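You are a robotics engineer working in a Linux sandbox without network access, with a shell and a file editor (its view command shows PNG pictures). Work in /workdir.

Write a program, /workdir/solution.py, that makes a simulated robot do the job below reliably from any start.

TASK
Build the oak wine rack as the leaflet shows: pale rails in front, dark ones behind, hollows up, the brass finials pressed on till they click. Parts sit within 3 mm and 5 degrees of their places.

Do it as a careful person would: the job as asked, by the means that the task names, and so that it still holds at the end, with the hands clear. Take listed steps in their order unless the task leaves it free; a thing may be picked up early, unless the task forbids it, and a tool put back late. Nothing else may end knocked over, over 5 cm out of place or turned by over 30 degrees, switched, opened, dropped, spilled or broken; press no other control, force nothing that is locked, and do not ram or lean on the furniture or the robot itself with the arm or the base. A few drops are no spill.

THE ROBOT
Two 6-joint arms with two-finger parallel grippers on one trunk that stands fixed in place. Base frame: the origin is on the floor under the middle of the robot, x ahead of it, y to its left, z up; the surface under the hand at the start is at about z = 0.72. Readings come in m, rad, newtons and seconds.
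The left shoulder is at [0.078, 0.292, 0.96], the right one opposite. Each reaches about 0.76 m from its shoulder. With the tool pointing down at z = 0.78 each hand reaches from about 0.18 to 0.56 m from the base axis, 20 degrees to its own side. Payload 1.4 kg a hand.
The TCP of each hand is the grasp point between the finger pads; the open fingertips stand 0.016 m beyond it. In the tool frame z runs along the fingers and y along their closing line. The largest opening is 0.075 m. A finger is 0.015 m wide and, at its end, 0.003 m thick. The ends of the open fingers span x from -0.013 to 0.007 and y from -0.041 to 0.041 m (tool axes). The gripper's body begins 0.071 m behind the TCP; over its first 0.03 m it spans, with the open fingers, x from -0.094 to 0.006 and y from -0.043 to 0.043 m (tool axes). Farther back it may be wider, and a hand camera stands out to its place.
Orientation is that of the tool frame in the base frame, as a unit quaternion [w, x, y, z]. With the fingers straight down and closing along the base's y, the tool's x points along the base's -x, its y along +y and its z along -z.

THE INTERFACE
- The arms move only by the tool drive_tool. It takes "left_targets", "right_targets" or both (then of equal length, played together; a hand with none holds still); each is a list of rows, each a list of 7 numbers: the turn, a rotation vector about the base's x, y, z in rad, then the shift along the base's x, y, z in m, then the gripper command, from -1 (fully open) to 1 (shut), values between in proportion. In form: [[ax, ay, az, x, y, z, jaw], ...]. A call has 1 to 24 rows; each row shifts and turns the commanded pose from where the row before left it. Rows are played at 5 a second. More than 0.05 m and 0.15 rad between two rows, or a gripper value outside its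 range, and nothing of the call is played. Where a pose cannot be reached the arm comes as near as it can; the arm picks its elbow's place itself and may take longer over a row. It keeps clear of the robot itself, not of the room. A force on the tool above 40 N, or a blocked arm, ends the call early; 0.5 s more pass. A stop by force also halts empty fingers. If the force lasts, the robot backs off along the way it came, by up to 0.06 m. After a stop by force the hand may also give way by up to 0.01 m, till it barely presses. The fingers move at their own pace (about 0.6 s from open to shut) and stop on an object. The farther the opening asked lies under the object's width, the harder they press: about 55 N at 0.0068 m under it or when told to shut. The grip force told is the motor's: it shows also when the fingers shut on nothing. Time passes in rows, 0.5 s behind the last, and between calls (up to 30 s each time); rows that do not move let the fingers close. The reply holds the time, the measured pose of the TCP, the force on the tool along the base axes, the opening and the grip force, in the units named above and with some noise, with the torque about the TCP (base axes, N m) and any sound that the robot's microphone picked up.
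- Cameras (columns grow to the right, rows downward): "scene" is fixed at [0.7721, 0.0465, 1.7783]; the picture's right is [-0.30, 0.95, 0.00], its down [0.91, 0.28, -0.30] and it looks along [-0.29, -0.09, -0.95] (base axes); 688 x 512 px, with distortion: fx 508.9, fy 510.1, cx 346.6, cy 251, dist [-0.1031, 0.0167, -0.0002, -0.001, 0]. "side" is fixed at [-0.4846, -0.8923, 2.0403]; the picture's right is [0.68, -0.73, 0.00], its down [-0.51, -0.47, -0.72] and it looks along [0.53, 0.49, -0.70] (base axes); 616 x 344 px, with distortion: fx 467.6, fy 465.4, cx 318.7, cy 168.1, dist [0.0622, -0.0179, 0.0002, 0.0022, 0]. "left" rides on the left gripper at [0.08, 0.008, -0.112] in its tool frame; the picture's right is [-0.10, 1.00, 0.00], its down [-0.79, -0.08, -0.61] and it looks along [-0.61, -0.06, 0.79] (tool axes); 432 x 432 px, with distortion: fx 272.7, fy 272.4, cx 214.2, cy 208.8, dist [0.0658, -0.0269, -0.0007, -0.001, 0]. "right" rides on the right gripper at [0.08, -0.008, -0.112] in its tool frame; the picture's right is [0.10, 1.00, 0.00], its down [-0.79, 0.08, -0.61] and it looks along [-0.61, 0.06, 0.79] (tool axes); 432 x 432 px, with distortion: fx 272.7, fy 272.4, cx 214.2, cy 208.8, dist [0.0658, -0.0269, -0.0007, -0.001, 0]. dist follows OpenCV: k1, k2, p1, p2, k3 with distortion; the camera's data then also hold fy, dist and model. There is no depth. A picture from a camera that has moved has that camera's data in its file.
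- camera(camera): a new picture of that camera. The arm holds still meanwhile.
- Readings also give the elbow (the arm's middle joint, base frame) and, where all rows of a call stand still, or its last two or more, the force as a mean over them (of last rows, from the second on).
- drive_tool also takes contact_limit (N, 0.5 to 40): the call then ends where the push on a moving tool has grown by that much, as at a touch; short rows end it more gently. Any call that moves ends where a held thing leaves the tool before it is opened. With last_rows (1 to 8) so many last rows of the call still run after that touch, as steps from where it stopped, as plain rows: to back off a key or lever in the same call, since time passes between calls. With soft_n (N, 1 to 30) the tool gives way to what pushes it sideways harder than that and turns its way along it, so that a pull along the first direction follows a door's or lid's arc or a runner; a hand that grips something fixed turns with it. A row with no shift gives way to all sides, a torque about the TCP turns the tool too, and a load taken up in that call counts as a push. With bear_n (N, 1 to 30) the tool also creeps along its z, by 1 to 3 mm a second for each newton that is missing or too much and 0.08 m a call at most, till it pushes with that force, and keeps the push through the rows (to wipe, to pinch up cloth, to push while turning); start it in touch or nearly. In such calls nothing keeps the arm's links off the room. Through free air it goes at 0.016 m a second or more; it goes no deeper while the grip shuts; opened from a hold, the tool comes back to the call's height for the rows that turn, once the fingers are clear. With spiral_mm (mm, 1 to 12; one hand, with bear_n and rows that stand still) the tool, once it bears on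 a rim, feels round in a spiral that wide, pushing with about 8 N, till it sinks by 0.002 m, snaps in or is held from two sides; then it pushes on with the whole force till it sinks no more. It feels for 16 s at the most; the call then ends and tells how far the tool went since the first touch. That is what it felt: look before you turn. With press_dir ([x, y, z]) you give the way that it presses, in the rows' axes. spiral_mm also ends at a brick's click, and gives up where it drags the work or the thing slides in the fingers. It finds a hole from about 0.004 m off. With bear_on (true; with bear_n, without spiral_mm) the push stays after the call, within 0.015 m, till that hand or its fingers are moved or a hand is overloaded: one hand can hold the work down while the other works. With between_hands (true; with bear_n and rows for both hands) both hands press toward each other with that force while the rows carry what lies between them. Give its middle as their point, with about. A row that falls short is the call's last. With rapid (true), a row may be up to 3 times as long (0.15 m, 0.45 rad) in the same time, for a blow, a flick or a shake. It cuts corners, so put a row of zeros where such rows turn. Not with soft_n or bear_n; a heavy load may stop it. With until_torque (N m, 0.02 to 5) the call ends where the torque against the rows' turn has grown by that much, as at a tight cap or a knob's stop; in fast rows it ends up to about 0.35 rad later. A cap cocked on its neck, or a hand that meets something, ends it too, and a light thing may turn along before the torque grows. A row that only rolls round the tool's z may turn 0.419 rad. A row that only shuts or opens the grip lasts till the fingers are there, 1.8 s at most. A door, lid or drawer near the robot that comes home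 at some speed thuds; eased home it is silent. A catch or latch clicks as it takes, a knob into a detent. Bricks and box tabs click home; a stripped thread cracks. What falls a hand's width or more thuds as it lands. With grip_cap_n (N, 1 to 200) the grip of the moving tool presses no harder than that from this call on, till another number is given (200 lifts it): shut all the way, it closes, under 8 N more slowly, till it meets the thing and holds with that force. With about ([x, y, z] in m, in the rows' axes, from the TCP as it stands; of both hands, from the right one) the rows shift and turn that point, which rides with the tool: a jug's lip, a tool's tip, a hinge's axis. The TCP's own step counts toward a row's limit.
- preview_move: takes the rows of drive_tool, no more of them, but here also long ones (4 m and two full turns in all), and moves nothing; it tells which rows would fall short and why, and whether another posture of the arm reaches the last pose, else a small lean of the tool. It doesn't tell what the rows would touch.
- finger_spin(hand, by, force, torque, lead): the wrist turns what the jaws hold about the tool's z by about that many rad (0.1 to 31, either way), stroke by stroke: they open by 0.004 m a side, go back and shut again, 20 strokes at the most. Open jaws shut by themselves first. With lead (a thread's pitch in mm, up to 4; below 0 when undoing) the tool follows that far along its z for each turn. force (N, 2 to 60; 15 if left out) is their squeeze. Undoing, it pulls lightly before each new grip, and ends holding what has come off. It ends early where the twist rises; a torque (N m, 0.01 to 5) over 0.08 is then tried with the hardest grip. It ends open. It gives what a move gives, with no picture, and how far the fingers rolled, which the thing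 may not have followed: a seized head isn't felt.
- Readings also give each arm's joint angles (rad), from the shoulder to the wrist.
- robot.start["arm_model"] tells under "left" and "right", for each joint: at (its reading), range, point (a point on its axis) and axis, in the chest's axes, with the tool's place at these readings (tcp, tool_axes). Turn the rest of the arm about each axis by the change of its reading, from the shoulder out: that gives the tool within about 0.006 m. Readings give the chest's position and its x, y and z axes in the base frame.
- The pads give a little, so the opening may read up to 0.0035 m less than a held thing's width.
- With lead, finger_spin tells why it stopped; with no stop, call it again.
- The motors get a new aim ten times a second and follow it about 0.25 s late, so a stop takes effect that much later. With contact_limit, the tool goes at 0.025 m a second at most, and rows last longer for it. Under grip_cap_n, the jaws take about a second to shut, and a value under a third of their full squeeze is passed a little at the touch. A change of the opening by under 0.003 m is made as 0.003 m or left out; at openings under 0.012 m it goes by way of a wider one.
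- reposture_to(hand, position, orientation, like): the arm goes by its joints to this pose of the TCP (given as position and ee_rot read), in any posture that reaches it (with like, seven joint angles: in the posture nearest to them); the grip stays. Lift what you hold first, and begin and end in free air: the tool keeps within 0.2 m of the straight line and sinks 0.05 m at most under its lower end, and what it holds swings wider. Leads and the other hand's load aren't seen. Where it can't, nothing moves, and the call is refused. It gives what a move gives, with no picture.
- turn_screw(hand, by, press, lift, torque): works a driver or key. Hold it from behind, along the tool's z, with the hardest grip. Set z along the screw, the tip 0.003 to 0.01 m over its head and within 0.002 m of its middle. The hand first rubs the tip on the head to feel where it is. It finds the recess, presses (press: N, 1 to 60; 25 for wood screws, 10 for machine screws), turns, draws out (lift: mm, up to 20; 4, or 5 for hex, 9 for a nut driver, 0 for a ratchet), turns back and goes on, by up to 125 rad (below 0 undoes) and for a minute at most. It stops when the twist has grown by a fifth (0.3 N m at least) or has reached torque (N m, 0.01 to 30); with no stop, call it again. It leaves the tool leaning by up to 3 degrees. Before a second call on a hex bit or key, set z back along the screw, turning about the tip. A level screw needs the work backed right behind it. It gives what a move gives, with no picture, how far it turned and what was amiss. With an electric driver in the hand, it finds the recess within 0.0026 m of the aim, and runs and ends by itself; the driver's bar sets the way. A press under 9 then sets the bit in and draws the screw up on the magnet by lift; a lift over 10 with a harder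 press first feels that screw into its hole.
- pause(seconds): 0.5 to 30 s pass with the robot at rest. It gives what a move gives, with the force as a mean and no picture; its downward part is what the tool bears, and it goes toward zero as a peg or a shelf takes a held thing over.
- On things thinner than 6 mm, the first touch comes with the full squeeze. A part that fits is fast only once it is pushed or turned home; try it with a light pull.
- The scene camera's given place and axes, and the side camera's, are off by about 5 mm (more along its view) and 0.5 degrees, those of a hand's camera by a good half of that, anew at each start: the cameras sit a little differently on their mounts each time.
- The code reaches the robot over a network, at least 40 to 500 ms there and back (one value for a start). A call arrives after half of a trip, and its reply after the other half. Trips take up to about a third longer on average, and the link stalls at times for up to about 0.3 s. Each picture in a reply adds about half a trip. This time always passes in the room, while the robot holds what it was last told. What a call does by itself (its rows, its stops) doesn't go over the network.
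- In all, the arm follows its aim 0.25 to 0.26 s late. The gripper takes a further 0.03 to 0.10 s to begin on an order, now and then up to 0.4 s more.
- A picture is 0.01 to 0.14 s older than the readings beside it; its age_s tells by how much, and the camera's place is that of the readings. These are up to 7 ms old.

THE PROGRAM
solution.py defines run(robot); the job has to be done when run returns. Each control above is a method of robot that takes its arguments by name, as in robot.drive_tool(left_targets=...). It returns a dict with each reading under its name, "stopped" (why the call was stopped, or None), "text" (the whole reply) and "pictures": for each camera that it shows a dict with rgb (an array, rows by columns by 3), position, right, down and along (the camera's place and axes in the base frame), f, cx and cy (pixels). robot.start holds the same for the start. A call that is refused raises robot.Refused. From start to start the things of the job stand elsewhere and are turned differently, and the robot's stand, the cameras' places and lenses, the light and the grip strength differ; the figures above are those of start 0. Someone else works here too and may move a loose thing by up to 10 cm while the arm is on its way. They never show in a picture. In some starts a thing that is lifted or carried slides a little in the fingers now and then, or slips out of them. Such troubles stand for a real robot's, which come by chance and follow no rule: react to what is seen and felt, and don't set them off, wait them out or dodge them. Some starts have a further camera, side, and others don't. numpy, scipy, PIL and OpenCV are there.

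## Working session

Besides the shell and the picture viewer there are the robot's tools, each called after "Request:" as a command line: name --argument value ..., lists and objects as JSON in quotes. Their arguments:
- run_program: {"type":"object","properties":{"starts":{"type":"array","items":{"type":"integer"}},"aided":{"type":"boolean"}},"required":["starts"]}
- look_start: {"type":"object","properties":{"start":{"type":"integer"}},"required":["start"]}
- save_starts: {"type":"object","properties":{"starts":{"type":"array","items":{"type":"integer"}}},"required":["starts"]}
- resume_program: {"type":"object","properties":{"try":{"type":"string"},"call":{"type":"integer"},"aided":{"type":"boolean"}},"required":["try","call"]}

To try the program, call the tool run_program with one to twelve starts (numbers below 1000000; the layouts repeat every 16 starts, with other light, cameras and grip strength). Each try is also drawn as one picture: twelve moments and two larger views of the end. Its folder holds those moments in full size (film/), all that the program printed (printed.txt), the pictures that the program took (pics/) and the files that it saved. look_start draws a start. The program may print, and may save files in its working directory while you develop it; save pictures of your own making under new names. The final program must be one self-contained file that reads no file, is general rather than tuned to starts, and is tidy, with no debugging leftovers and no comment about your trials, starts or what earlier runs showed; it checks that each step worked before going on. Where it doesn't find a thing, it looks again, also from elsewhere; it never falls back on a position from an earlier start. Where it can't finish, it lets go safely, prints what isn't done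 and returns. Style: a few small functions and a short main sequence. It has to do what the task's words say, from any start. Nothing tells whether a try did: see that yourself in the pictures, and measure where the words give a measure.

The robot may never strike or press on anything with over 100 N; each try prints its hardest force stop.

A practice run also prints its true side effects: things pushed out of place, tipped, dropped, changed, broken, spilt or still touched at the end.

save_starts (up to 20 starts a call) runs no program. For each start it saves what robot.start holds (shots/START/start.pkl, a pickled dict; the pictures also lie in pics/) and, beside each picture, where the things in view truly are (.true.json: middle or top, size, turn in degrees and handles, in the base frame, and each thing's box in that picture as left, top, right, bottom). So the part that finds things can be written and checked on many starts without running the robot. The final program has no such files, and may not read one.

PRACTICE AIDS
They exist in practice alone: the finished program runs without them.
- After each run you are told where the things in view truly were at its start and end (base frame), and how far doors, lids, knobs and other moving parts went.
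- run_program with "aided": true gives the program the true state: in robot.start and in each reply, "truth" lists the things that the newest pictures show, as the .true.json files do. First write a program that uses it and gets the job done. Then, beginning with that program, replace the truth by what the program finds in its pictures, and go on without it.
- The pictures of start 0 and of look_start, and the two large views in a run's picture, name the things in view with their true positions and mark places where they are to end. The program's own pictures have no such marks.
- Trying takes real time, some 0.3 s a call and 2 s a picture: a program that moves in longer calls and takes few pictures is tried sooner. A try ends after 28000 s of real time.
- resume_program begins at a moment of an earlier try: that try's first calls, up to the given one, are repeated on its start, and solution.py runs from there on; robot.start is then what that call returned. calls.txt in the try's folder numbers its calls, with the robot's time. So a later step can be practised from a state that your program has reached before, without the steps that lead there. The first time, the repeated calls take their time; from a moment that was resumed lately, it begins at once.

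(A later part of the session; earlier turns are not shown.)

```bash
cd /workdir && cat src/g_arm.py src/h_rig.py src/h_search.py
```

```text
# ---------------------------------------------------------------- one arm


def read_pose(reply, side):
    w, x, y, z = reply[side + "_ee_rot"]
    return pose(reply[side + "_position"], Rotation.from_quat([x, y, z, w]).as_matrix())


class Arm:
    """What is known of one arm: its command, its reading, and how both differ from the truth."""

    def __init__(self, belief, start, side):
        self.belief, self.side, self.sign = belief, side, 1 if side == "left" else -1
        model = start["arm_model"][side]
        self.foot = pose(np.round(start["chest position"], 3) + np.multiply(model["point"][0], (1, 1, 0)))
        self.stand = Frame(belief, self.foot, spread(13 * MM, 0.8 * DEG))
        self.offsets = belief.slot(np.eye(6) * (2 * DEG) ** 2)
        self.sag = belief.slot(np.diag(SAG ** 2))
        self.drift = belief.slot(np.diag(DRIFT ** 2))
        self.q = self.angles(model["at"])
        self.mount = inv(self.foot @ link_poses(self.q)[6, 0]) @ View(start["pictures"][side]).pose
        self.camera = Frame(belief, self.mount, spread(3 * MM, 0.3 * DEG), self)
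        self.aim, self.command, self.slack = self.q, self.q, np.zeros(6)
        self.lags, self.push, self.held, self.grip = np.array([LAG, LAG]), np.zeros(3), None, None
        self.opening = self.asked = start[side + "_gripper_width"]

    def angles(self, reading):
        """The robot's seven joint readings as the six angles used here."""
        return (np.delete(reading, 2) - np.array([0, 0, 1, 0, 1, 0]) * np.pi / 2) * [-self.sign, 1, 1, 1, self.sign, -self.sign]

    def read(self, tool, q, blur):
        """Take in a reading of the tool's pose, whose turn is rounded by blur, with rough joint angles."""
        links = self.foot @ link_poses(q)[:, 0]
        weights = 1 / np.repeat([0.08 * MM, blur], 3)
        J = jacobian(links, links[6, :3, 3]) * weights[:, None]
        q = q + np.linalg.solve(J.T @ J + np.eye(6) / 0.0006 ** 2, J.T @ (gap(tool, links[6]) * weights))
        moved = np.maximum(np.abs(q - self.q) - 0.001, 0)
        keep = np.exp(-np.linalg.norm(moved) / 2)
        self.belief.fade(self.drift, keep, np.diag((1 - keep ** 2) * DRIFT ** 2 + (0.3 * np.minimum(moved, PLAY)) ** 2))
        self.slack, self.q = np.clip(self.slack - (q - self.q), -PLAY, PLAY), q

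    def error(self, q):
        """True joint angles less the read ones."""
        mean = self.belief.mean
        return mean[self.offsets] + mean[self.sag] * gravity(q) + mean[self.drift] + self.slack

    def links(self, q):
        """True poses of the links and the tool at rows of read joint angles."""
        return self.stand.pose @ link_poses(q + self.error(q))

    @property
    def pose(self):
        return self.links(self.q)[6, 0]

    def joints_for(self, tools):
        """The readings at which the tool truly has these poses."""
        q = solve_joints(inv(self.stand.pose) @ tools)
        return q - self.error(q - self.error(q))

    def jacobian(self, point):
        return jacobian(self.links(self.q)[:, 0], point)

    def lag(self, sign):
        """How far each joint's aim must lead to turn it this way."""
        return sign * np.where(sign > 0, *self.lags)

    def learn_lags(self, before):
        """Learn from a move in free air that began at these joint angles."""
        lead, moved = self.aim - self.q, self.q - before
        for lags, sign in zip(self.lags, (1, -1)):
            slid = (sign * moved > 0.004) & (sign * lead > 0)
            lags += 0.5 * np.where(slid | (sign * lead > lags), np.clip(sign * lead, 0.3 * LAG, 2.2 * LAG) - lags, 0)

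    def strained(self):
        """Whether something holds the arm back more than its friction can."""
        return (np.abs(self.aim - self.q) > 2.5 * LAG + 0.02).any()

    def brace(self, q):
        """What must be added to the aim for the soft joints to bear the load and give the push."""
        links = self.links(q)[:, 0]
        torque = self.push @ jacobian(links, links[6, :3, 3])[:3]
        if self.held:
            torque += WEIGHTS[self.held.kind] * jacobian(links, (links[6] @ self.held.local)[:3, 3])[2]
        return torque / STIFFNESS

    def motion(self):
        twists = self.stand.motion()
        twists[:, self.offsets] = twists[:, self.drift] = self.jacobian(np.zeros(3))
        twists[:, self.sag] = twists[:, self.offsets] * gravity(self.q)
        return twists

    def body(self, q=None):
        """The arm's links and, last, its gripper, as things."""
        links = self.links(self.q if q is None else q)[:, 0]
        jaws = Thing("jaws", jaw_shape(round(self.opening / MM)), links[6], 0.02)
        return [Thing("link", shape, links[i], 0.02) for i, shape in LINK_SHAPES.items()] + [jaws]

    def room(self, q, opening, things, load=None, spare=0.0):
        """The least room between the things and the arm with its load at rows of joint angles, less a spare for each."""
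        links, hand, spare = self.links(q), hand_points(round(opening / MM)), np.ones((len(np.atleast_2d(q)), 1)) * spare
        if load:
            hand = np.vstack([hand, np.pad(apply(load.local, load.shape.skin), ((0, 0), (0, 1)))])
        balls = BALLS[(BALLS[:, 0] < 6) & ((BALLS[:, 0] > 1) | (BALLS[:, 3] > 100))]
        centres = np.einsum("bnij,bj->nbi", links[balls[:, 0]], np.c_[balls[:, 1:4] * MM, np.ones(len(balls))])
        least = clearance(things, centres.reshape(-1, 4)[:, :3], (balls[:, 4] * MM + spare).ravel())
        return clearance(things, carry(links[6], hand[:, :3]), (hand[:, 3] + spare).ravel(), least)
# ---------------------------------------------------------------- both arms and the cameras

TABLE = 0.72
RESTING = spread([2 * MM, 2 * MM, 0], [0, 0, 0.02])
CREEPING = spread([0.2 * MM, 0.1 * MM, 0.2 * MM], np.array([0.1, 0.3, 0.1]) * DEG)
SLIPPING = spread([2 * MM, 0.2 * MM, 2 * MM], np.array([0.5, 3, 0.5]) * DEG)
REACH = np.array([1.0, 1.0, 0.8, 0.5, 0.4, 0.3])


class Trouble(Exception):
    """A step did not go as planned."""


class Missing(Trouble):
    def __init__(self, part):
        super().__init__(f"the {part.kind} is not seen where it should be")
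        self.part = part


def between(a, b, step):
    """Rows of joint angles from a to b."""
    return np.linspace(a, b, int(np.linalg.norm((b - a) * REACH) / step) + 2)


def find_path(start, goal, free, random):
    """Joint waypoints from start to goal whose legs are all free, by growing a tree from each end."""
    if free(start, goal):
        return [start, goal]
    trees = [[[start]], [[goal]]]
    for k in range(400):
        grown, other = trees[k % 2], trees[1 - k % 2]
        wish = start + (goal - start) * random.uniform(-0.1, 1.1) + random.normal(size=6) * (0.1 + k / 400) / REACH ** 0.5
        wish = np.clip(wish, LIMITS[0] + 0.15, LIMITS[1] - 0.15)
        branch = min(grown, key=lambda path: np.linalg.norm((path[-1] - wish) * REACH))
        tip = branch[-1] + (wish - branch[-1]) * min(1, random.uniform(0.1, 0.6) / np.linalg.norm((wish - branch[-1]) * REACH))
        if free(branch[-1], tip):
            grown.append(branch + [tip])
            partner = min(other, key=lambda path: np.linalg.norm((path[-1] - tip) * REACH))
            if free(partner[-1], tip):
                return shorten((grown[-1] + partner[::-1])[::-1 if k % 2 else 1], free)
    return None


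def shorten(path, free):
    short = [0]
    while short[-1] < len(path) - 1:
        short.append(next(k for k in range(len(path) - 1, short[-1], -1) if k == short[-1] + 1 or free(path[short[-1]], path[k])))
    return [path[k] for k in short]


def paced(path, speed):
    """A joint path cut into rows that start and end gently."""
    fine = np.vstack([between(a, b, 0.004) for a, b in zip(path, path[1:])])
    tools = link_poses(fine)[6]
    shifts = np.linalg.norm(np.diff(tools[:, :3, 3], axis=0), axis=1)
    turns = Rotation.from_matrix(tools[1:, :3, :3] @ tools[:-1, :3, :3].transpose(0, 2, 1)).magnitude()
    gone = np.r_[0, np.cumsum(np.maximum(shifts, turns / 3))]
    count = int(1.3 * gone[-1] / (0.2 * speed)) + 1
    share = np.arange(1, count + 1) / count
    share -= 0.3 * np.sin(2 * np.pi * share) / (2 * np.pi)
    return np.stack([np.interp(share * gone[-1], gone, column) for column in fine.T], 1)


class Rig:
    """The robot with all that it believes about itself and the kit."""

    def __init__(self, robot):
        self.robot, self.belief, self.random = robot, Belief(32), np.random.default_rng(0)
        self.arms = [Arm(self.belief, robot.start, side) for side in ("left", "right")]
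        self.cameras = {"scene": Frame(self.belief, View(robot.start["pictures"]["scene"]).pose, spread(6 * MM, 0.6 * DEG))}
        self.fixtures = [Thing("stand", STAND, pose(robot.start["chest position"]))]
        self.base = Frame(self.belief, pose(-Z), np.zeros((6, 6)), None, "base", BASE)
        self.lost = [Frame(self.belief, pose(), RESTING, None, kind, SHAPES[kind]) for kind, count in COUNTS.items() for _ in range(count)]
        self.parts, self.unchecked, self.seats = [], set(), rack_seats()
        self.reply, self.snaps = robot.start, 0

    def other(self, arm):
        return self.arms[arm is self.arms[0]]

    def obstacles(self, arm=None, but=()):
        """All that an arm must keep clear of; with no arm given, all but the arms."""
        parts = [part for part in self.parts if part not in but and (part.carrier is None or arm and part.carrier is not arm)]
        things = [Thing(part.kind, part.shape, part.pose) for part in [self.base] + parts]
        return things + self.fixtures + (self.other(arm).body() if arm else [])

    def lose(self, part):
        self.parts.remove(part)
        self.lost.append(part)
        part.reset(part.pose, RESTING)

    def take_in(self, reply):
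        self.reply, self.snaps = reply, self.snaps + ("snap" in str(reply.get("heard")))
        for arm in self.arms:
            arm.read(read_pose(reply, arm.side), arm.angles(reply[arm.side + "_joint angles"]), 0.0007)
            arm.opening = reply[arm.side + "_gripper_width"]

    def drive(self, arm, aims, opening=None, rest=2):
        """Aim at rows of joint angles, then rest for some rows."""
        arm.asked = arm.asked if opening is None else opening
        commands = [np.clip(aim + arm.brace(aim), LIMITS[0] + 0.002, LIMITS[1] - 0.002) for aim in aims]
        tools = link_poses(np.vstack([arm.command] + commands + commands[-1:] * rest))[6]
        rows = []
        for a, b in zip(tools, tools[1:]):
            shift, angle = np.split(gap(b, a), 2)
            count = int(max(np.linalg.norm(shift) / 0.049, np.linalg.norm(angle) / 0.148)) + 1
            rows += [[*(angle / count).tolist(), *(shift / count).tolist(), max(1 - arm.asked / 0.0375, -1.0)]] * count
        for k in range(0, len(rows), 24):
            self.take_in(self.robot.drive_tool(**{arm.side + "_targets": rows[k:k + 24]}))
            if self.reply["stopped"]:
                why = self.reply["stopped"]
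                self.anchor(arm)
                raise Trouble(why)
        arm.aim, arm.command = aims[-1], commands[-1]

    def follow(self, arm, path, speed, opening=None):
        """Go along joint waypoints, leading each joint by what its friction holds it back."""
        rows, lead, aims = paced([arm.q, *path], speed), np.clip(arm.aim - arm.q, -2.5 * LAG, 2.5 * LAG), []
        for a, b in zip(np.vstack([arm.q, rows]), rows):
            lead = lead + (arm.lag(np.sign(b - a)) - lead) * np.clip(np.abs(b - a) / 0.003, 0, 1)
            aims.append(b + lead)
        self.drive(arm, aims, opening)

    def slide(self, arm, goal, speed=0.06, free=True):
        """Go in a straight line to a true pose of the tool."""
        tool, before = arm.pose, arm.q
        path = arm.joints_for(np.array([nudge(tool, share * gap(goal, tool)) for share in np.linspace(0.2, 1, 5)]))
        if margin(path).min() < 0:
            raise Trouble("out of reach")
        self.follow(arm, path, speed)
        if free:
            arm.learn_lags(before)

    def step(self, arm, change, free=True):
        """Turn some joints a little, and leave the others stuck."""
        lead, lag, before = arm.aim - arm.q, arm.lag(np.sign(change)), arm.q
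        self.drive(arm, [arm.aim + change + np.where(lag * lead >= 0.6 * lag ** 2, 0, 0.9 * lag - lead)])
        if free:
            arm.learn_lags(before)

    def settle(self, arm, errors, tolerance):
        """Shrink errors, given with their slopes by the joints, by the few joints whose jerks cost least."""
        for _ in range(10):
            error, J = errors()
            if np.linalg.norm(error) < tolerance or arm.strained():
                break
            plans = []
            for used in itertools.product((0, 1), repeat=6):
                change = np.linalg.solve((J * used).T @ (J * used) + 0.03 ** 2 * np.eye(6), (J * used).T @ error)
                jerks = J * used * JERK * np.where(change * (arm.aim - arm.q) > 0, 1, 1.5)
                plans.append((((error - J @ change) ** 2).sum() + (jerks ** 2).sum(), change))
            cost, change = min(plans, key=lambda plan: plan[0])
            if cost > 0.85 * error @ error:
                break
            self.step(arm, np.where(np.abs(change) > 1e-6, change, 0))
        return np.linalg.norm(errors()[0])

    def settle_at(self, arm, goal, tolerance=0.0018):
        weights = np.repeat([1, 0.06], 3)
        return self.settle(arm, lambda: (gap(goal, arm.pose) * weights, arm.jacobian(arm.pose[:3, 3]) * weights[:, None]), tolerance)

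    def anchor(self, arm):
        """Command the arm by an absolute pose, so that its command is known again."""
        q = np.clip(arm.q, LIMITS[0] + 0.02, LIMITS[1] - 0.02)
        tool = arm.foot @ link_poses(q)[6, 0]
        quaternion = np.roll(Rotation.from_matrix(tool[:3, :3]).as_quat(), 1)
        self.take_in(self.robot.reposture_to(hand=arm.side, position=tool[:3, 3].tolist(), orientation=quaternion.tolist()))
        arm.aim = arm.command = q

    def travel(self, arm, goal, opening=None, beside=()):
        """Go to joint angles by a way that keeps the arm and its load clear of everything."""
        if margin(goal) < 0:
            raise Trouble("out of reach")
        things, widest, ends = self.obstacles(arm) + list(beside), max(arm.opening, opening or 0), np.array([arm.q, goal])
        rooms = np.array([arm.room(end, widest, things, arm.held) for end in ends]) - 0.002

        def free(growth, a, b):
            rows = between(a, b, 0.03)
            spare = (rooms + growth * np.linalg.norm((rows[:, None] - ends) * REACH, axis=2)).min(1, keepdims=True)
            return arm.room(rows, widest, things, arm.held, np.minimum(spare, 0.015 + growth / 8)) > 0

        paths = (find_path(arm.q, goal, functools.partial(free, growth), self.random) for growth in (0.1, 0.03, 0))
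        path = next(filter(None, paths), None)
        if path is None:
            raise Trouble("no free way")
        arm.lags = (arm.lags + LAG) / 2
        self.follow(arm, path[1:], 0.18, opening)

    def view(self, name, picture=None):
        """A new picture, with what the robot covers in it masked."""
        view = View(picture or self.robot.camera(camera=name)["pictures"][name], self.cameras.get(name))
        for arm in self.arms:
            if arm.side == name:
                arm.read(view.pose @ inv(arm.mount), arm.q, 0.0002)
                view.camera = arm.camera
        view.pose = view.camera.pose
        view.blot(view.free, [thing for arm in self.arms for thing in arm.body()[-1 if arm.side == name else 0:]])
        return view

    def look(self, names, watched=()):
        """Take pictures and correct the belief by them; returns the edges that were sought."""
        return self.study([self.view(name) for name in names], watched)

    def study(self, views, watched=()):
        for part in watched:
            part.loosen(CREEPING if part.carrier else RESTING / 100)
        doubts = [(arm.drift, np.diag(DRIFT ** 2)) for arm in self.arms if any(view.camera is arm.camera for view in views)]
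        doubts += [(part.slot, SLIPPING if part.carrier else RESTING) for part in watched]
        return best_fit(self.belief, views, [self.base] + self.parts, watched, doubts, 4 if watched else 8)

    def find_fingers(self, arm, picture):
        """Learn how a hand's camera sits from where it shows the fingers."""
        view = View(picture, arm.camera)
        fit(self.belief, [view], lambda view, _: FingerEdges(view, arm), (20, 14, 10, 7, 5, 3, 2, 2, 2))
# ---------------------------------------------------------------- finding things

CELL = 3 * MM
RAIL_RESTS = {0: [0], 90: [0, 180], 180: [0]}
RESTS = {"dark rail": RAIL_RESTS, "pale rail": RAIL_RESTS, "post": {0: [0], 90: [0, 180]}, "tie": {0: [0]},
         "finial": {0: [0], 90: range(0, 360, 45)}}


def spine(shape, pitch):
    """Points along the middle of a shape."""
    low, high = shape.bounds[0], shape.bounds[-1]
    half = np.eye(3)[np.argmax(high - low)] * ((high - low).max() / 2 - 0.007)
    return (low + high) / 2 + np.linspace(-half, half, int(2 * half.max() / pitch) + 2)


def scan(view, likeness, points, yaws, around, width):
    """Scores and poses near a place at which the points, turned by some yaw, best lie on patches of that width."""
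    cells = np.stack(np.meshgrid(np.arange(-0.4, 0.4, CELL), np.arange(-0.65, 0.65, CELL), [0], indexing="ij"), -1)[:, :, 0] + around

    @functools.lru_cache(None)
    def layer(height):
        pixels = view.project(cells.reshape(-1, 3) + Z * height)
        image = view.sample(likeness, pixels.reshape(*cells.shape[:2], 2)) * view.shows(pixels, 0).reshape(cells.shape[:2])
        return cv2.GaussianBlur(image, (0, 0), 1.7) - cv2.GaussianBlur(image, (0, 0), width / CELL)

    scores = np.array([sum(np.roll(layer(round(z, 3)), (-round(x / CELL), -round(y / CELL)), (0, 1))
                           for x, y, z in points @ turn(Z * yaw).T) for yaw in yaws]) / len(points)
    best = scores.max(0)
    peaks = np.argwhere((best >= cv2.dilate(best, np.ones((11, 11)))) & (best > 0.12))
    found = [(best[i, j], pose(cells[i, j], turn(Z * yaws[scores[:, i, j].argmax()]))) for i, j in peaks]
    return sorted(found, key=lambda peak: -peak[0])


def find_base(rig, view):
    """Find the base board by its colour and fit the mat round it; it then fixes the frame for all else."""
    points = np.array(list(itertools.product(np.linspace(-92, 92, 9), np.linspace(-117, 117, 11), [16]))) * MM
    for _, T in scan(view, view.likeness("green"), points, np.arange(-60, 61, 2) * DEG, (0.5, 0, TABLE + 0.018), 0.15)[:3]:
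        rig.base.reset(T, spread([5 * MM, 5 * MM, 0], [0, 0, 1.5 * DEG]))
        if (support(best_fit(rig.belief, [view], [rig.base], doubts=[(rig.base.slot, RESTING)])) or 0) > 0.55:
            rig.belief.fix(rig.base.slot)
            return True
    return False


def on_floor(rig, shape, T, eye):
    """A pose over the mat, moved along the line of sight till it rests on what is really under it."""
    drop = min(cast([rig.base], point + Z, -Z[None])[0][0] - point[2] for point in apply(T, spine(shape, 0.004)))
    rise = max(1 - drop - rig.base.pose[2, 3], -0.018)
    return pose((eye - T[:3, 3]) * rise / (eye[2] - T[2, 3])) @ T


def overlaps(rig, shape, T):
    return clearance(rig.obstacles(), apply(T, spine(shape, 0.01))) < 0.002


def at_rest(shape, tilt):
    """The pose of a shape that lies on level ground, tipped about its x."""
    T = pose(R=turn(X * tilt * DEG))
    return raised(T, -apply(T, shape.bounds)[:, 2].min())


def spun(T, angles):
    return [nudge(T, np.r_[0, 0, 0, Z * angle * DEG]) for angle in angles]


def guesses(rig, view, kind, count):
    """Likely poses for a part of this kind among what the known things leave unexplained."""
    shape, colour, found = SHAPES[kind], SHAPES[kind].solids[0].colour, []
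    likeness = view.blot(view.blot(view.likeness(colour), rig.parts), [rig.base], colour)
    for tilt, angles in RESTS[kind].items():
        points = apply(at_rest(shape, tilt), spine(shape, 0.022))
        yaws = np.arange(0, np.pi, CELL / (np.abs(points[:, :2]).max() + 0.001))
        peaks = ((score, on_floor(rig, shape, T @ at_rest(shape, tilt), view.pose[:3, 3]))
                 for score, T in scan(view, likeness, points, yaws, rig.base.pose[:3, 3], 0.02)
                 if (np.abs(apply(inv(rig.base.pose), T[:3, 3]) + X * 0.04) < [0.24, 0.5, 1]).all())
        free = itertools.islice(((score, T) for score, T in peaks if not overlaps(rig, shape, T)), count)
        found += [(score, guess) for score, T in free for guess in spun(T, angles)]
    return found


def fit_part(rig, view, part, T):
    """Fit one part alone from a guessed pose; returns how well its edges agree, favouring the upright."""
    part.reset(T, spread([3 * MM, 3 * MM, 0.3 * MM], [0.003, 0.003, min(0.3, 4 * MM / np.abs(part.shape.bounds).max())]))
    things = [rig.base, part] + [other for other in rig.parts if other is not part]
    edges, = fit(rig.belief, [view], lambda view, _: Edges(view, things, 2, part), (6, 4, 2.5, 2))
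    weights = np.where(edges.shading, 0.5, 1)
    return edges.hits() @ weights / (weights.sum() + 4) + 0.05 * (T[2, 2] > 0.9)


def ranked(rig, view, part, guesses):
    """Agreement and fitted pose for scored guesses, the best first; the belief stays as it was."""
    belief, found = rig.belief, []
    mean, cov, guess = belief.mean, belief.cov, part.guess
    for score, T in guesses:
        belief.mean, belief.cov = mean.copy(), cov.copy()
        found.append((fit_part(rig, view, part, T), score, part.pose))
    belief.mean, belief.cov, part.guess = mean, cov, guess
    rig.found = sorted(found, key=lambda guess: -guess[0] - guess[1])
    return [(agreement, T) for agreement, _, T in rig.found]


def find_parts(rig, view, kind):
    """Look for the lost parts of one kind."""
    lost = [part for part in rig.lost if part.kind == kind]
    for agreement, T in ranked(rig, view, lost[0], guesses(rig, view, kind, len(lost) + 2)) if lost else ():
        if lost and agreement > 0.6 and not overlaps(rig, SHAPES[kind], T):
            part = min(lost, key=lambda part: np.linalg.norm(gap(part.pose, T)[:3]))
            fit_part(rig, view, part, T)
            lost.remove(part)
            rig.lost.remove(part)
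            rig.parts.append(part)
            rig.unchecked.add(part)


def check_part(rig, view, part):
    """Settle from a near view which way up a part lies."""
    T, shape = part.pose, part.shape
    ground = pose([*T[:2, 3], apply(T, shape.bounds)[:, 2].min()], turn(Z * np.arctan2(T[1, 0], T[0, 0])))
    ways = [(0, way) for tilt, angles in RESTS[part.kind].items() for way in spun(ground @ at_rest(shape, tilt), angles)]
    agreement, T = ranked(rig, view, part, ways)[0]
    if agreement > 0.55:
        fit_part(rig, view, part, T)
        rig.unchecked.remove(part)
```

```bash
cd /workdir && cat src/i_plan.py src/j_skills.py
```

```text
# ---------------------------------------------------------------- choosing grips


@dataclass(eq=False)
class Grip:
    """A way to hold a part: the tool's pose in the part's frame."""
    tool: np.ndarray
    width: float
    cost: float = 0.0
    pickable: bool = True

    @property
    def opening(self):
        return self.width + (0.02 if self.pickable else 0.012)


def grips_about(closing, ahead, point, inset, width, cost, pickable=True):
    """Grips that close along one line, with the fingers turned about it in steps."""
    grips = []
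    for angle, flip in itertools.product(np.arange(0, 360, 15) * DEG, (1, -1)):
        z = turn(closing * angle) @ ahead
        across = unit(ahead * (z @ ahead)) if inset else 0 * z
        tool = pose((np.array(point) - inset * across) * MM, np.array([np.cross(flip * closing, z), flip * closing, z]).T)
        grips.append(Grip(tool, width * MM, cost, pickable))
    return grips


def all_grips(kind):
    if kind == "post":
        return [grip for z in (8, 22) for grip in grips_about(Y, -Z, (0, 0, z), 0, 24, 0)]
    if kind == "finial":
        return [grip for z in (3, 9) for grip in grips_about(Y, -Z, (0, 0, z), 0, 21, 0)]
    if kind == "tie":
        return [grip for x in (0, 25, 60) for grip in grips_about(Y, -Z, (x, 0, 0), 8, 24, x / 100)]
    slant = unit(Y + Z)
    return [grip for x in (0, 90) for grip in grips_about(Y, -Z, (x, 0, 0), 9, 24, x / 200)
            + grips_about(Z, Y, (x, 0, 0), 6, 24, x / 200 + 0.1)
            + grips_about(slant, np.cross(slant, X), (x, 0, 0), 5, 34, x / 200 + 0.1, False)]


def hand_room(grip, opening, thing, backs=(0, 0.02, 0.04)):
    hand = hand_points(round(opening / MM))
    tools = np.array([grip.tool @ pose(-back * Z) for back in backs])
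    return clearance([thing], carry(tools, hand[:, :3]), np.tile(hand[:, 3], len(backs)))


@functools.lru_cache(None)
def grips_of(kind):
    """The grips in which the hand itself stays clear of the part."""
    part = Thing(kind, SHAPES[kind])
    return [grip for grip in all_grips(kind) if hand_room(grip, grip.opening, part) > 0.0055]


@functools.lru_cache(None)
def twins(kind):
    """The turns that leave a part as it was."""
    if kind in ("post", "finial"):
        return np.array([pose(R=turn(Z * angle * DEG)) for angle in range(0, 360, 15)])
    return np.array([pose(R=turn(axis * np.pi)) for axis in ((0 * Z, Z, X, Y) if kind == "tie" else (0 * Z, Z))])


def raised(T, height):
    return pose(Z * height) @ T


def backed(T, distance):
    return T @ pose(-Z * distance)


@dataclass
class Hold:
    """An arm with a grip on a part somewhere, and how well that suits; the tool's pose is part @ twin @ grip."""
    arm: Arm
    grip: Grip
    twin: np.ndarray
    cost: float
    short: float = 0.0

    @property
    def tool(self):
        return self.twin @ self.grip.tool


def cost_of(option):
    return option.cost


def strain(q):
    """A cost for joint angles along the last but one axis that come near their limits."""
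    least = margin(q).min(-1)
    return np.where(least > 0.06, (np.maximum(0.35 - least, 0) / 0.3) ** 2 + 0.05 * np.abs(q[..., 0, 4:]).sum(-1), np.inf)


def tightness(room):
    return np.inf if room < 0.0025 else (max(0.012 - room, 0) / 0.012) ** 2


def holds(arm, kind, grips, place, rise, things, shorts=(0.0,)):
    """For each grip that allows it, the best way to have it on a part at place, to lift that and to back off."""
    if not grips:
        return []
    tools = place @ twins(kind) @ np.array([grip.tool for grip in grips])[:, None]
    stages = np.stack([tools, backed(tools, 0.02), backed(tools, 0.045), raised(tools, rise / 2), raised(tools, rise)], 2)
    q = arm.joints_for(stages)
    costs, found = strain(q), []
    for i, grip in enumerate(grips):
        best = Hold(arm, grip, None, np.inf)
        for k, short in itertools.product(np.argsort(costs[i]), shorts):
            cost = costs[i, k] + (0.3 + 12 * short) * bool(short)
            if cost < best.cost - 0.03:
                rows = arm.joints_for(np.r_[raised(stages[i, k, :3], short), stages[i, k, 3:]]) if short else q[i, k]
                cost += tightness(arm.room(rows, grip.opening, things))
                best = min(best, Hold(arm, grip, twins(kind)[k], cost, short), key=cost_of)
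        found += [best] * bool(best.cost < np.inf)
    return sorted(found, key=cost_of)


@dataclass
class Meeting:
    """Where the giver brings a part, as joint angles, and how the other hand takes it there."""
    q: np.ndarray
    take: Hold
    cost: float


@functools.lru_cache(None)
def middle_poses():
    """Many tool poses in front of the robot."""
    random = np.random.default_rng(0)
    poses = np.tile(np.eye(4), (24000, 1, 1))
    poses[:, :3, :3] = Rotation.from_quat(random.normal(size=(len(poses), 4))).as_matrix()
    poses[:, :3, 3] = random.uniform([0.22, -0.25, TABLE + 0.08], [0.55, 0.25, TABLE + 0.42], (len(poses), 3))
    return poses


def hands_apart(grip, other):
    """Whether one hand can take a part by a grip while the other holds it."""
    jaws = Thing("jaws", jaw_shape(round(other.opening / MM)), other.tool, 0.02)
    return hand_room(grip, grip.opening, jaws) > 0.012


def find_meeting(rig, giver, grip, kind, offers, things):
    """The best way to pass a part from this grip to one of the other arm's holds, or None."""
    taker, tools = rig.other(giver), middle_poses()
    tools = tools[margin(giver.joints_for(tools)) > 0.15]
    giving, places = giver.joints_for(np.stack([tools, backed(tools, 0.045)], 1)), tools @ inv(grip.tool)
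    ease = strain(giving) + 2 * (places[:, 2, 3] - TABLE) + 0.5 * (1 - np.abs(places[:, 2, 2]))
    ease += 8 * np.maximum(-0.18 - apply(inv(rig.base.pose), places[:, :3, 3])[:, 0], 0)
    options = []
    for offer, twin in itertools.product([offer for offer in offers if offer.arm is taker][:8], twins(kind)):
        take = Hold(taker, offer.grip, twin, offer.cost + offer.grip.cost)
        if hands_apart(Grip(take.tool, offer.grip.width), grip):
            taking = taker.joints_for(np.stack([places @ take.tool, backed(places @ take.tool, 0.045)], 1))
            costs = take.cost + ease + strain(taking)
            options += [(costs[k], k, taking[k], take) for k in np.argsort(costs)[:60] if costs[k] < np.inf]
    for cost, k, taking, take in sorted(options, key=lambda option: option[0]):
        if (clearance(things, apply(places[k], SHAPES[kind].skin), 0.02) > 0.01
                and taker.room(taking, take.grip.opening, things + giver.body(giving[k, 0])) > 0.015
                and giver.room(giving[k], grip.opening, things + taker.body(taking[0])) > 0.015):
            return Meeting(giving[k, 0], take, cost + 1)
    return None
# ---------------------------------------------------------------- taking and fitting parts

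PARKED = np.array([0.45, -0.07, 0.15, 1.41, -0.34, 1.31])


@dataclass(eq=False)
class Seat:
    """A place in the rack: the kind of part, the pegs that it goes over, and how deep."""
    kind: str
    pegs: list
    tier: int
    depth: float
    part: Frame = None
    done: bool = False


def rack_seats():
    """The leaflet's steps in order; within a step, the back comes first."""
    seats = []
    for tier in range(3):
        seats += [Seat("dark rail", [0, 1], tier, 42 * MM), Seat("pale rail", [2, 3], tier, 42 * MM)]
        seats += [Seat("post", [k], tier, 18 * MM) for k in range(4) if tier < 2]
    return seats + [Seat("tie", [k, k + 2], 2, 18 * MM) for k in (0, 1)] + [Seat("finial", [k], 2, 10 * MM) for k in range(4)]


def peg_tips(rig, seat):
    if seat.tier == 0:
        return apply(rig.base.pose, [np.array([*PEGS[k], 58]) * MM for k in seat.pegs])
    posts = [s.part for k in seat.pegs for s in rig.seats if (s.kind, s.pegs, s.tier) == ("post", [k], seat.tier - 1)]
    return np.array([apply(post.pose, Z * 76 * MM) for post in posts])


def seated_pose(rig, seat):
    """Where the part belongs, going by the pegs as they stand."""
    tips, up = peg_tips(rig, seat), rig.base.pose[:3, 2]
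    along = tips[0] - tips[-1] if len(tips) > 1 else rig.base.pose[:3, 0]
    across = unit(np.cross(up, along))
    return pose(tips.mean(0) - up * (seat.depth + SHAPES[seat.kind].bounds[0, 2]), np.array([np.cross(across, up), across, up]).T)


def mouths(part):
    """The lower openings of a part's holes."""
    half = {"tie": 80 * MM, "pale rail": 110 * MM, "dark rail": 110 * MM}.get(part.kind, 0)
    T = part.pose
    return apply(T, [[x, 0, part.shape.bounds[0, 2] * np.sign(T[2, 2])] for x in ((-half, half) if half else (0,))])


def park(rig, arm):
    goal = PARKED * [arm.sign, 1, 1, 1, arm.sign, arm.sign]
    if np.abs(goal - arm.q).max() > 0.1:
        rig.travel(arm, goal, None if arm.held else 0.075)


def seen(rig, cameras, part):
    """Look at a part; returns whether it is about where it was thought to be."""
    return (support(rig.look(cameras, [part]), part) or 0) > 0.4


def grasp(rig, part, hold):
    """Shut the fingers on a part that lies between them; from then on it rides with the hand."""
    arm, grip = hold.arm, hold.grip
    rig.drive(arm, [arm.aim], grip.width + 0.002, rest=0)
    rig.drive(arm, [arm.aim], 0.0)
    if abs(arm.opening + 0.001 - grip.width) > 0.004:
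        raise Trouble(f"the {part.kind} is not between the fingers")
    off = gap(inv(arm.pose) @ part.pose @ hold.twin, inv(grip.tool))
    local = nudge(inv(grip.tool), off * [1, 0, 1, not grip.pickable, 1, not grip.pickable])
    part.reset(local, spread([0.8 * MM, 0.4 * MM, 0.8 * MM], (np.array([0.6, 1, 0.6]) if grip.pickable else 1.5) * DEG), arm)
    arm.held, arm.grip = part, grip


def close_in(rig, part, hold, cameras):
    """Bring the open fingers round a part, looking at it on the way."""
    arm = hold.arm
    for back in (0.018, 0.0):
        if not seen(rig, cameras, part):
            raise Missing(part)
        rig.slide(arm, backed(part.pose @ hold.tool, back))
    if rig.settle_at(arm, part.pose @ hold.tool) > 0.005:
        raise Trouble(f"the hand does not get round the {part.kind}")


def pick(rig, part, hold):
    arm = hold.arm
    part.loosen(RESTING / 10)
    rig.travel(arm, arm.joints_for(backed(part.pose @ hold.tool, 0.045)), hold.grip.opening)
    close_in(rig, part, hold, [arm.side])
    grasp(rig, part, hold)
    rig.slide(arm, raised(arm.pose, 0.04))
    rig.look([arm.side], [part])


def hand_over(rig, giver, meeting):
    part, hold, taker = giver.held, meeting.take, meeting.take.arm
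    rig.travel(giver, meeting.q)
    rig.travel(taker, taker.joints_for(backed(part.pose @ hold.tool, 0.045)), hold.grip.opening)
    close_in(rig, part, hold, [taker.side, giver.side])
    grasp(rig, part, hold)
    giver.held = None
    rig.drive(giver, [giver.aim], giver.grip.opening + 0.008)
    rig.slide(giver, backed(giver.pose, 0.045))
    rig.look([taker.side, giver.side], [part])


def sight_doubt(eyes, points, things):
    """How uncertain the points' level places stay when seen from these eyes."""
    knowledge = np.tile(np.eye(3), (len(points), 1, 1))
    for eye in eyes:
        rays, far = unit(points - eye[:3, 3]), np.linalg.norm(points - eye[:3, 3], axis=1)
        x, y, z = (rays @ eye[:3, :3]).T
        seen = (np.abs(x) < 0.7 * z) & (y > -0.7 * z) & (y < 0.05 * z) & (cast(things, eye[:3, 3], rays)[0] > far - 0.02)
        knowledge += (seen / far ** 2)[:, None, None] * (np.eye(3) - rays[:, None] * rays[:, :, None])
    return np.linalg.inv(knowledge)[:, [0, 1, 2], [0, 1, 2]].mean(0) @ [1, 1, 0.3]


def watch(rig, arm, points, bodies, eyes=()):
    """Bring a free hand to where its camera adds most to the other eyes, clear of these bodies."""
    cameras = []
    for far, around, above, roll in itertools.product((0.22, 0.28, 0.35), range(0, 360, 15), (20, 35, 50, 65), (-70, -35, 0, 35, 70)):
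        R = turn(Z * around * DEG) @ turn(Y * above * DEG) @ turn(X * roll * DEG) @ np.array([Y, Z, X]).T
        cameras.append(pose(points.mean(0) - far * R[:, 2], R @ turn(-0.33 * X)))
    q = arm.joints_for(np.array(cameras) @ inv(arm.camera.local))
    things = rig.obstacles(arm) + bodies
    costs = strain(q[:, None]) * 0.03 + 0.01 * np.linalg.norm((q - arm.q) * REACH, axis=1)
    best = (np.inf, None)
    for k in np.argsort(costs)[:150]:
        if costs[k] < best[0] and arm.room(q[k], arm.opening, things) >= 0.02:
            best = min(best, (costs[k] + sight_doubt([*eyes, cameras[k]], points, things + [rig.other(arm).held] * bool(rig.other(arm).held)), k))
    if best[1] is not None:
        rig.travel(arm, q[best[1]])
    return [arm.side] * (best[1] is not None)


def aim_errors(rig, arm, seat, offset):
    """How far the holes would miss the pegs if the shoulder alone lowered them; also their height and tilt."""
    part, tips, errors, slopes = arm.held, peg_tips(rig, seat), [], []
    for mouth in mouths(part):
        J = arm.jacobian(mouth)
        miss = min(tips - mouth, key=np.linalg.norm)
        rows = np.array([[1, 0, -J[0, 1] / J[2, 1]], [0, 1, -J[1, 1] / J[2, 1]], [0, 0, 0.4]]) / np.sqrt(len(tips))
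        errors.append(rows @ (miss + offset * [1, 1, 0]) + rows[2] * offset[2])
        slopes.append(rows @ J[:3])
    up = part.pose[:3, 2] * np.sign(part.pose[2, 2])
    return np.concatenate(errors + [0.04 * np.cross(up, rig.base.pose[:3, 2])[:2]]), np.vstack(slopes + [0.04 * J[3:5]])


def sunk(rig, part, seat):
    """How far each hole has come down over its peg."""
    return peg_tips(rig, seat)[:, 2].mean() - mouths(part)[:, 2]


def astray(rig, part, seat):
    """How far the worst hole is beside its peg."""
    return np.linalg.norm((mouths(part)[:, None] - peg_tips(rig, seat))[..., :2], axis=2).min(1).max()


def engage(rig, arm, seat, twin, cameras):
    """Get the holes of the held part over the pegs' tips and a little way down."""
    part = arm.held
    for attempt in range(5):
        aside = np.r_[rig.random.normal(size=2), 0] * 0.4 * MM * (attempt > 1)
        errors = functools.partial(aim_errors, rig, arm, seat, Z * 0.004 + aside)
        rig.slide(arm, raised(seated_pose(rig, seat), seat.depth + 0.006) @ twin @ inv(part.local), 0.04)
        for _ in range(4):
            rig.look(cameras, [part])
            before = arm.aim
            if np.linalg.norm(errors()[0]) > 0.0011:
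                rig.settle(arm, errors, 0.0008)
            if arm.aim is before:
                break
        lever = -arm.jacobian(part.pose[:3, 3])[2, 1]
        for longest in (0.02, 0.004, 0.004, 0.004):
            if sunk(rig, part, seat).min() < 0.005:
                rig.step(arm, np.eye(6)[1] * min(0.007 - sunk(rig, part, seat).min(), longest) / lever, free=False)
        if sunk(rig, part, seat).min() > 0.004:
            return
    raise Trouble(f"the {part.kind} does not go over its pegs")


def let_go(rig, arm, rests_at, drop):
    """Open the hand and draw it back; the part is to drop by so much."""
    part, arm.held = arm.held, None
    part.reset(rests_at, spread([0.5 * MM, 0.5 * MM, 1 * MM + drop / 10], 0.004 + drop / 3))
    rig.drive(arm, [arm.aim], arm.grip.opening)
    rig.slide(arm, backed(arm.pose, 0.045))


def place(rig, seat, hold):
    """Fit the held part over its pegs while the other hand watches."""
    arm, part = hold.arm, hold.arm.held

    def tool(height):
        return raised(seated_pose(rig, seat), height) @ hold.twin @ inv(part.local)

    rig.travel(arm, arm.joints_for(tool(seat.depth + 0.02)))
    ahead = [thing for T in (tool(hold.short), backed(tool(hold.short), 0.045)) for thing in arm.body(arm.joints_for(T))]
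    points = np.vstack([peg_tips(rig, seat) + Z * z for z in (-0.008, 0.008)])
    cameras = [arm.side] + watch(rig, rig.other(arm), points, ahead, [arm.camera.pose])
    if not seen(rig, cameras + ["scene"] * (len(seat.pegs) > 1), part):
        raise Missing(part)
    engage(rig, arm, seat, hold.twin, cameras)
    rig.slide(arm, tool(hold.short), 0.025, free=False)
    if not seen(rig, cameras, part) or sunk(rig, part, seat).min() < 0.004 or astray(rig, part, seat) > 0.003:
        raise Trouble(f"the {part.kind} has not gone over its pegs")
    seat.part = part
    let_go(rig, arm, seated_pose(rig, seat) @ hold.twin, seat.depth - sunk(rig, part, seat).min())
    if not seen(rig, cameras, part):
        raise Missing(part)


def fingertip(tool):
    """The lowest point on the end of the shut fingers, in the tool's frame."""
    return np.array([np.clip(-40 * tool[2, 0], -6.5, 6.5), 0, 16]) * MM


def pressing_pose(rig, point):
    """The arm and tool pose whose shut fingertips bear on a point from above with the least give in the joints."""
    tools = [pose(R=turn(Z * yaw * DEG) @ turn(-Y * pitch * DEG) @ turn(X * lean * DEG) @ DOWN)
             for yaw, pitch, lean in itertools.product(range(-180, 180, 15), range(-10, 70, 4), (-15, 0, 15))]
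    tools, options = np.array([pose(point - apply(tool, fingertip(tool))) @ tool for tool in tools]), []
    for arm in rig.arms:
        q = arm.joints_for(np.stack([tools, raised(tools, 0.02)], 1))
        for k in np.flatnonzero(strain(q) < np.inf):
            give = np.linalg.norm(jacobian(arm.links(q[k, 0])[:, 0], point)[2] / STIFFNESS)
            options.append((100 * give + 0.3 * strain(q[k]) + 0.5 * tools[k, 2, 2] + rig.random.uniform(0, 0.05), arm, tools[k]))
    for _, arm, tool in sorted(options, key=lambda option: option[0]):
        if arm.room(arm.joints_for(raised(tool, 0.012)), 0, rig.obstacles()) > 0.007:
            return arm, tool
    raise Trouble("no hand can press there")


def press(rig, part, spot, travel, forces):
    """Push a spot on a part down with the shut fingertips, ever harder till something snaps."""
    arm, tool = pressing_pose(rig, apply(part.pose, spot))
    park(rig, rig.other(arm))
    rig.travel(arm, arm.joints_for(raised(tool, 0.02)), 0.0)
    if not seen(rig, [arm.side], part):
        raise Missing(part)
    tool = pose(apply(part.pose, spot) - apply(tool, fingertip(tool))) @ tool
    rig.slide(arm, raised(tool, 0.003))
    rig.settle_at(arm, raised(tool, 0.003))
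    rig.slide(arm, raised(tool, -travel), 0.02, free=False)
    snaps = rig.snaps
    try:
        for force in forces:
            if rig.snaps == snaps:
                arm.push = -Z * force
                rig.drive(arm, [arm.aim], rest=3)
    finally:
        arm.push = 0 * Z
    rig.drive(arm, [arm.aim])
    rig.slide(arm, raised(tool, 0.02))
    part.loosen(spread([0, 0, travel], travel / 0.5))
    if not seen(rig, [arm.side], part):
        raise Missing(part)


def drive_home(rig, seat):
    """Press a finial till it snaps, and any other part where it sits high."""
    part = seat.part
    heights = seat.depth - sunk(rig, part, seat)
    if seat.kind == "finial":
        snapped = sum(other.done for other in rig.seats if other.kind == "finial")
        if rig.snaps == snapped:
            press(rig, part, Z * 13.3 * MM, 0.002, range(12, 41, 4))
        seat.done = rig.snaps > snapped
    elif heights.max() > 0.0025:
        inboard = 0.8 * apply(inv(part.pose), mouths(part)[heights.argmax()])[0]
        press(rig, part, [inboard, 0, part.shape.bounds[-1, 2] * np.sign(part.pose[2, 2])], heights.max(), (5, 10))
    else:
        seat.done = True
```

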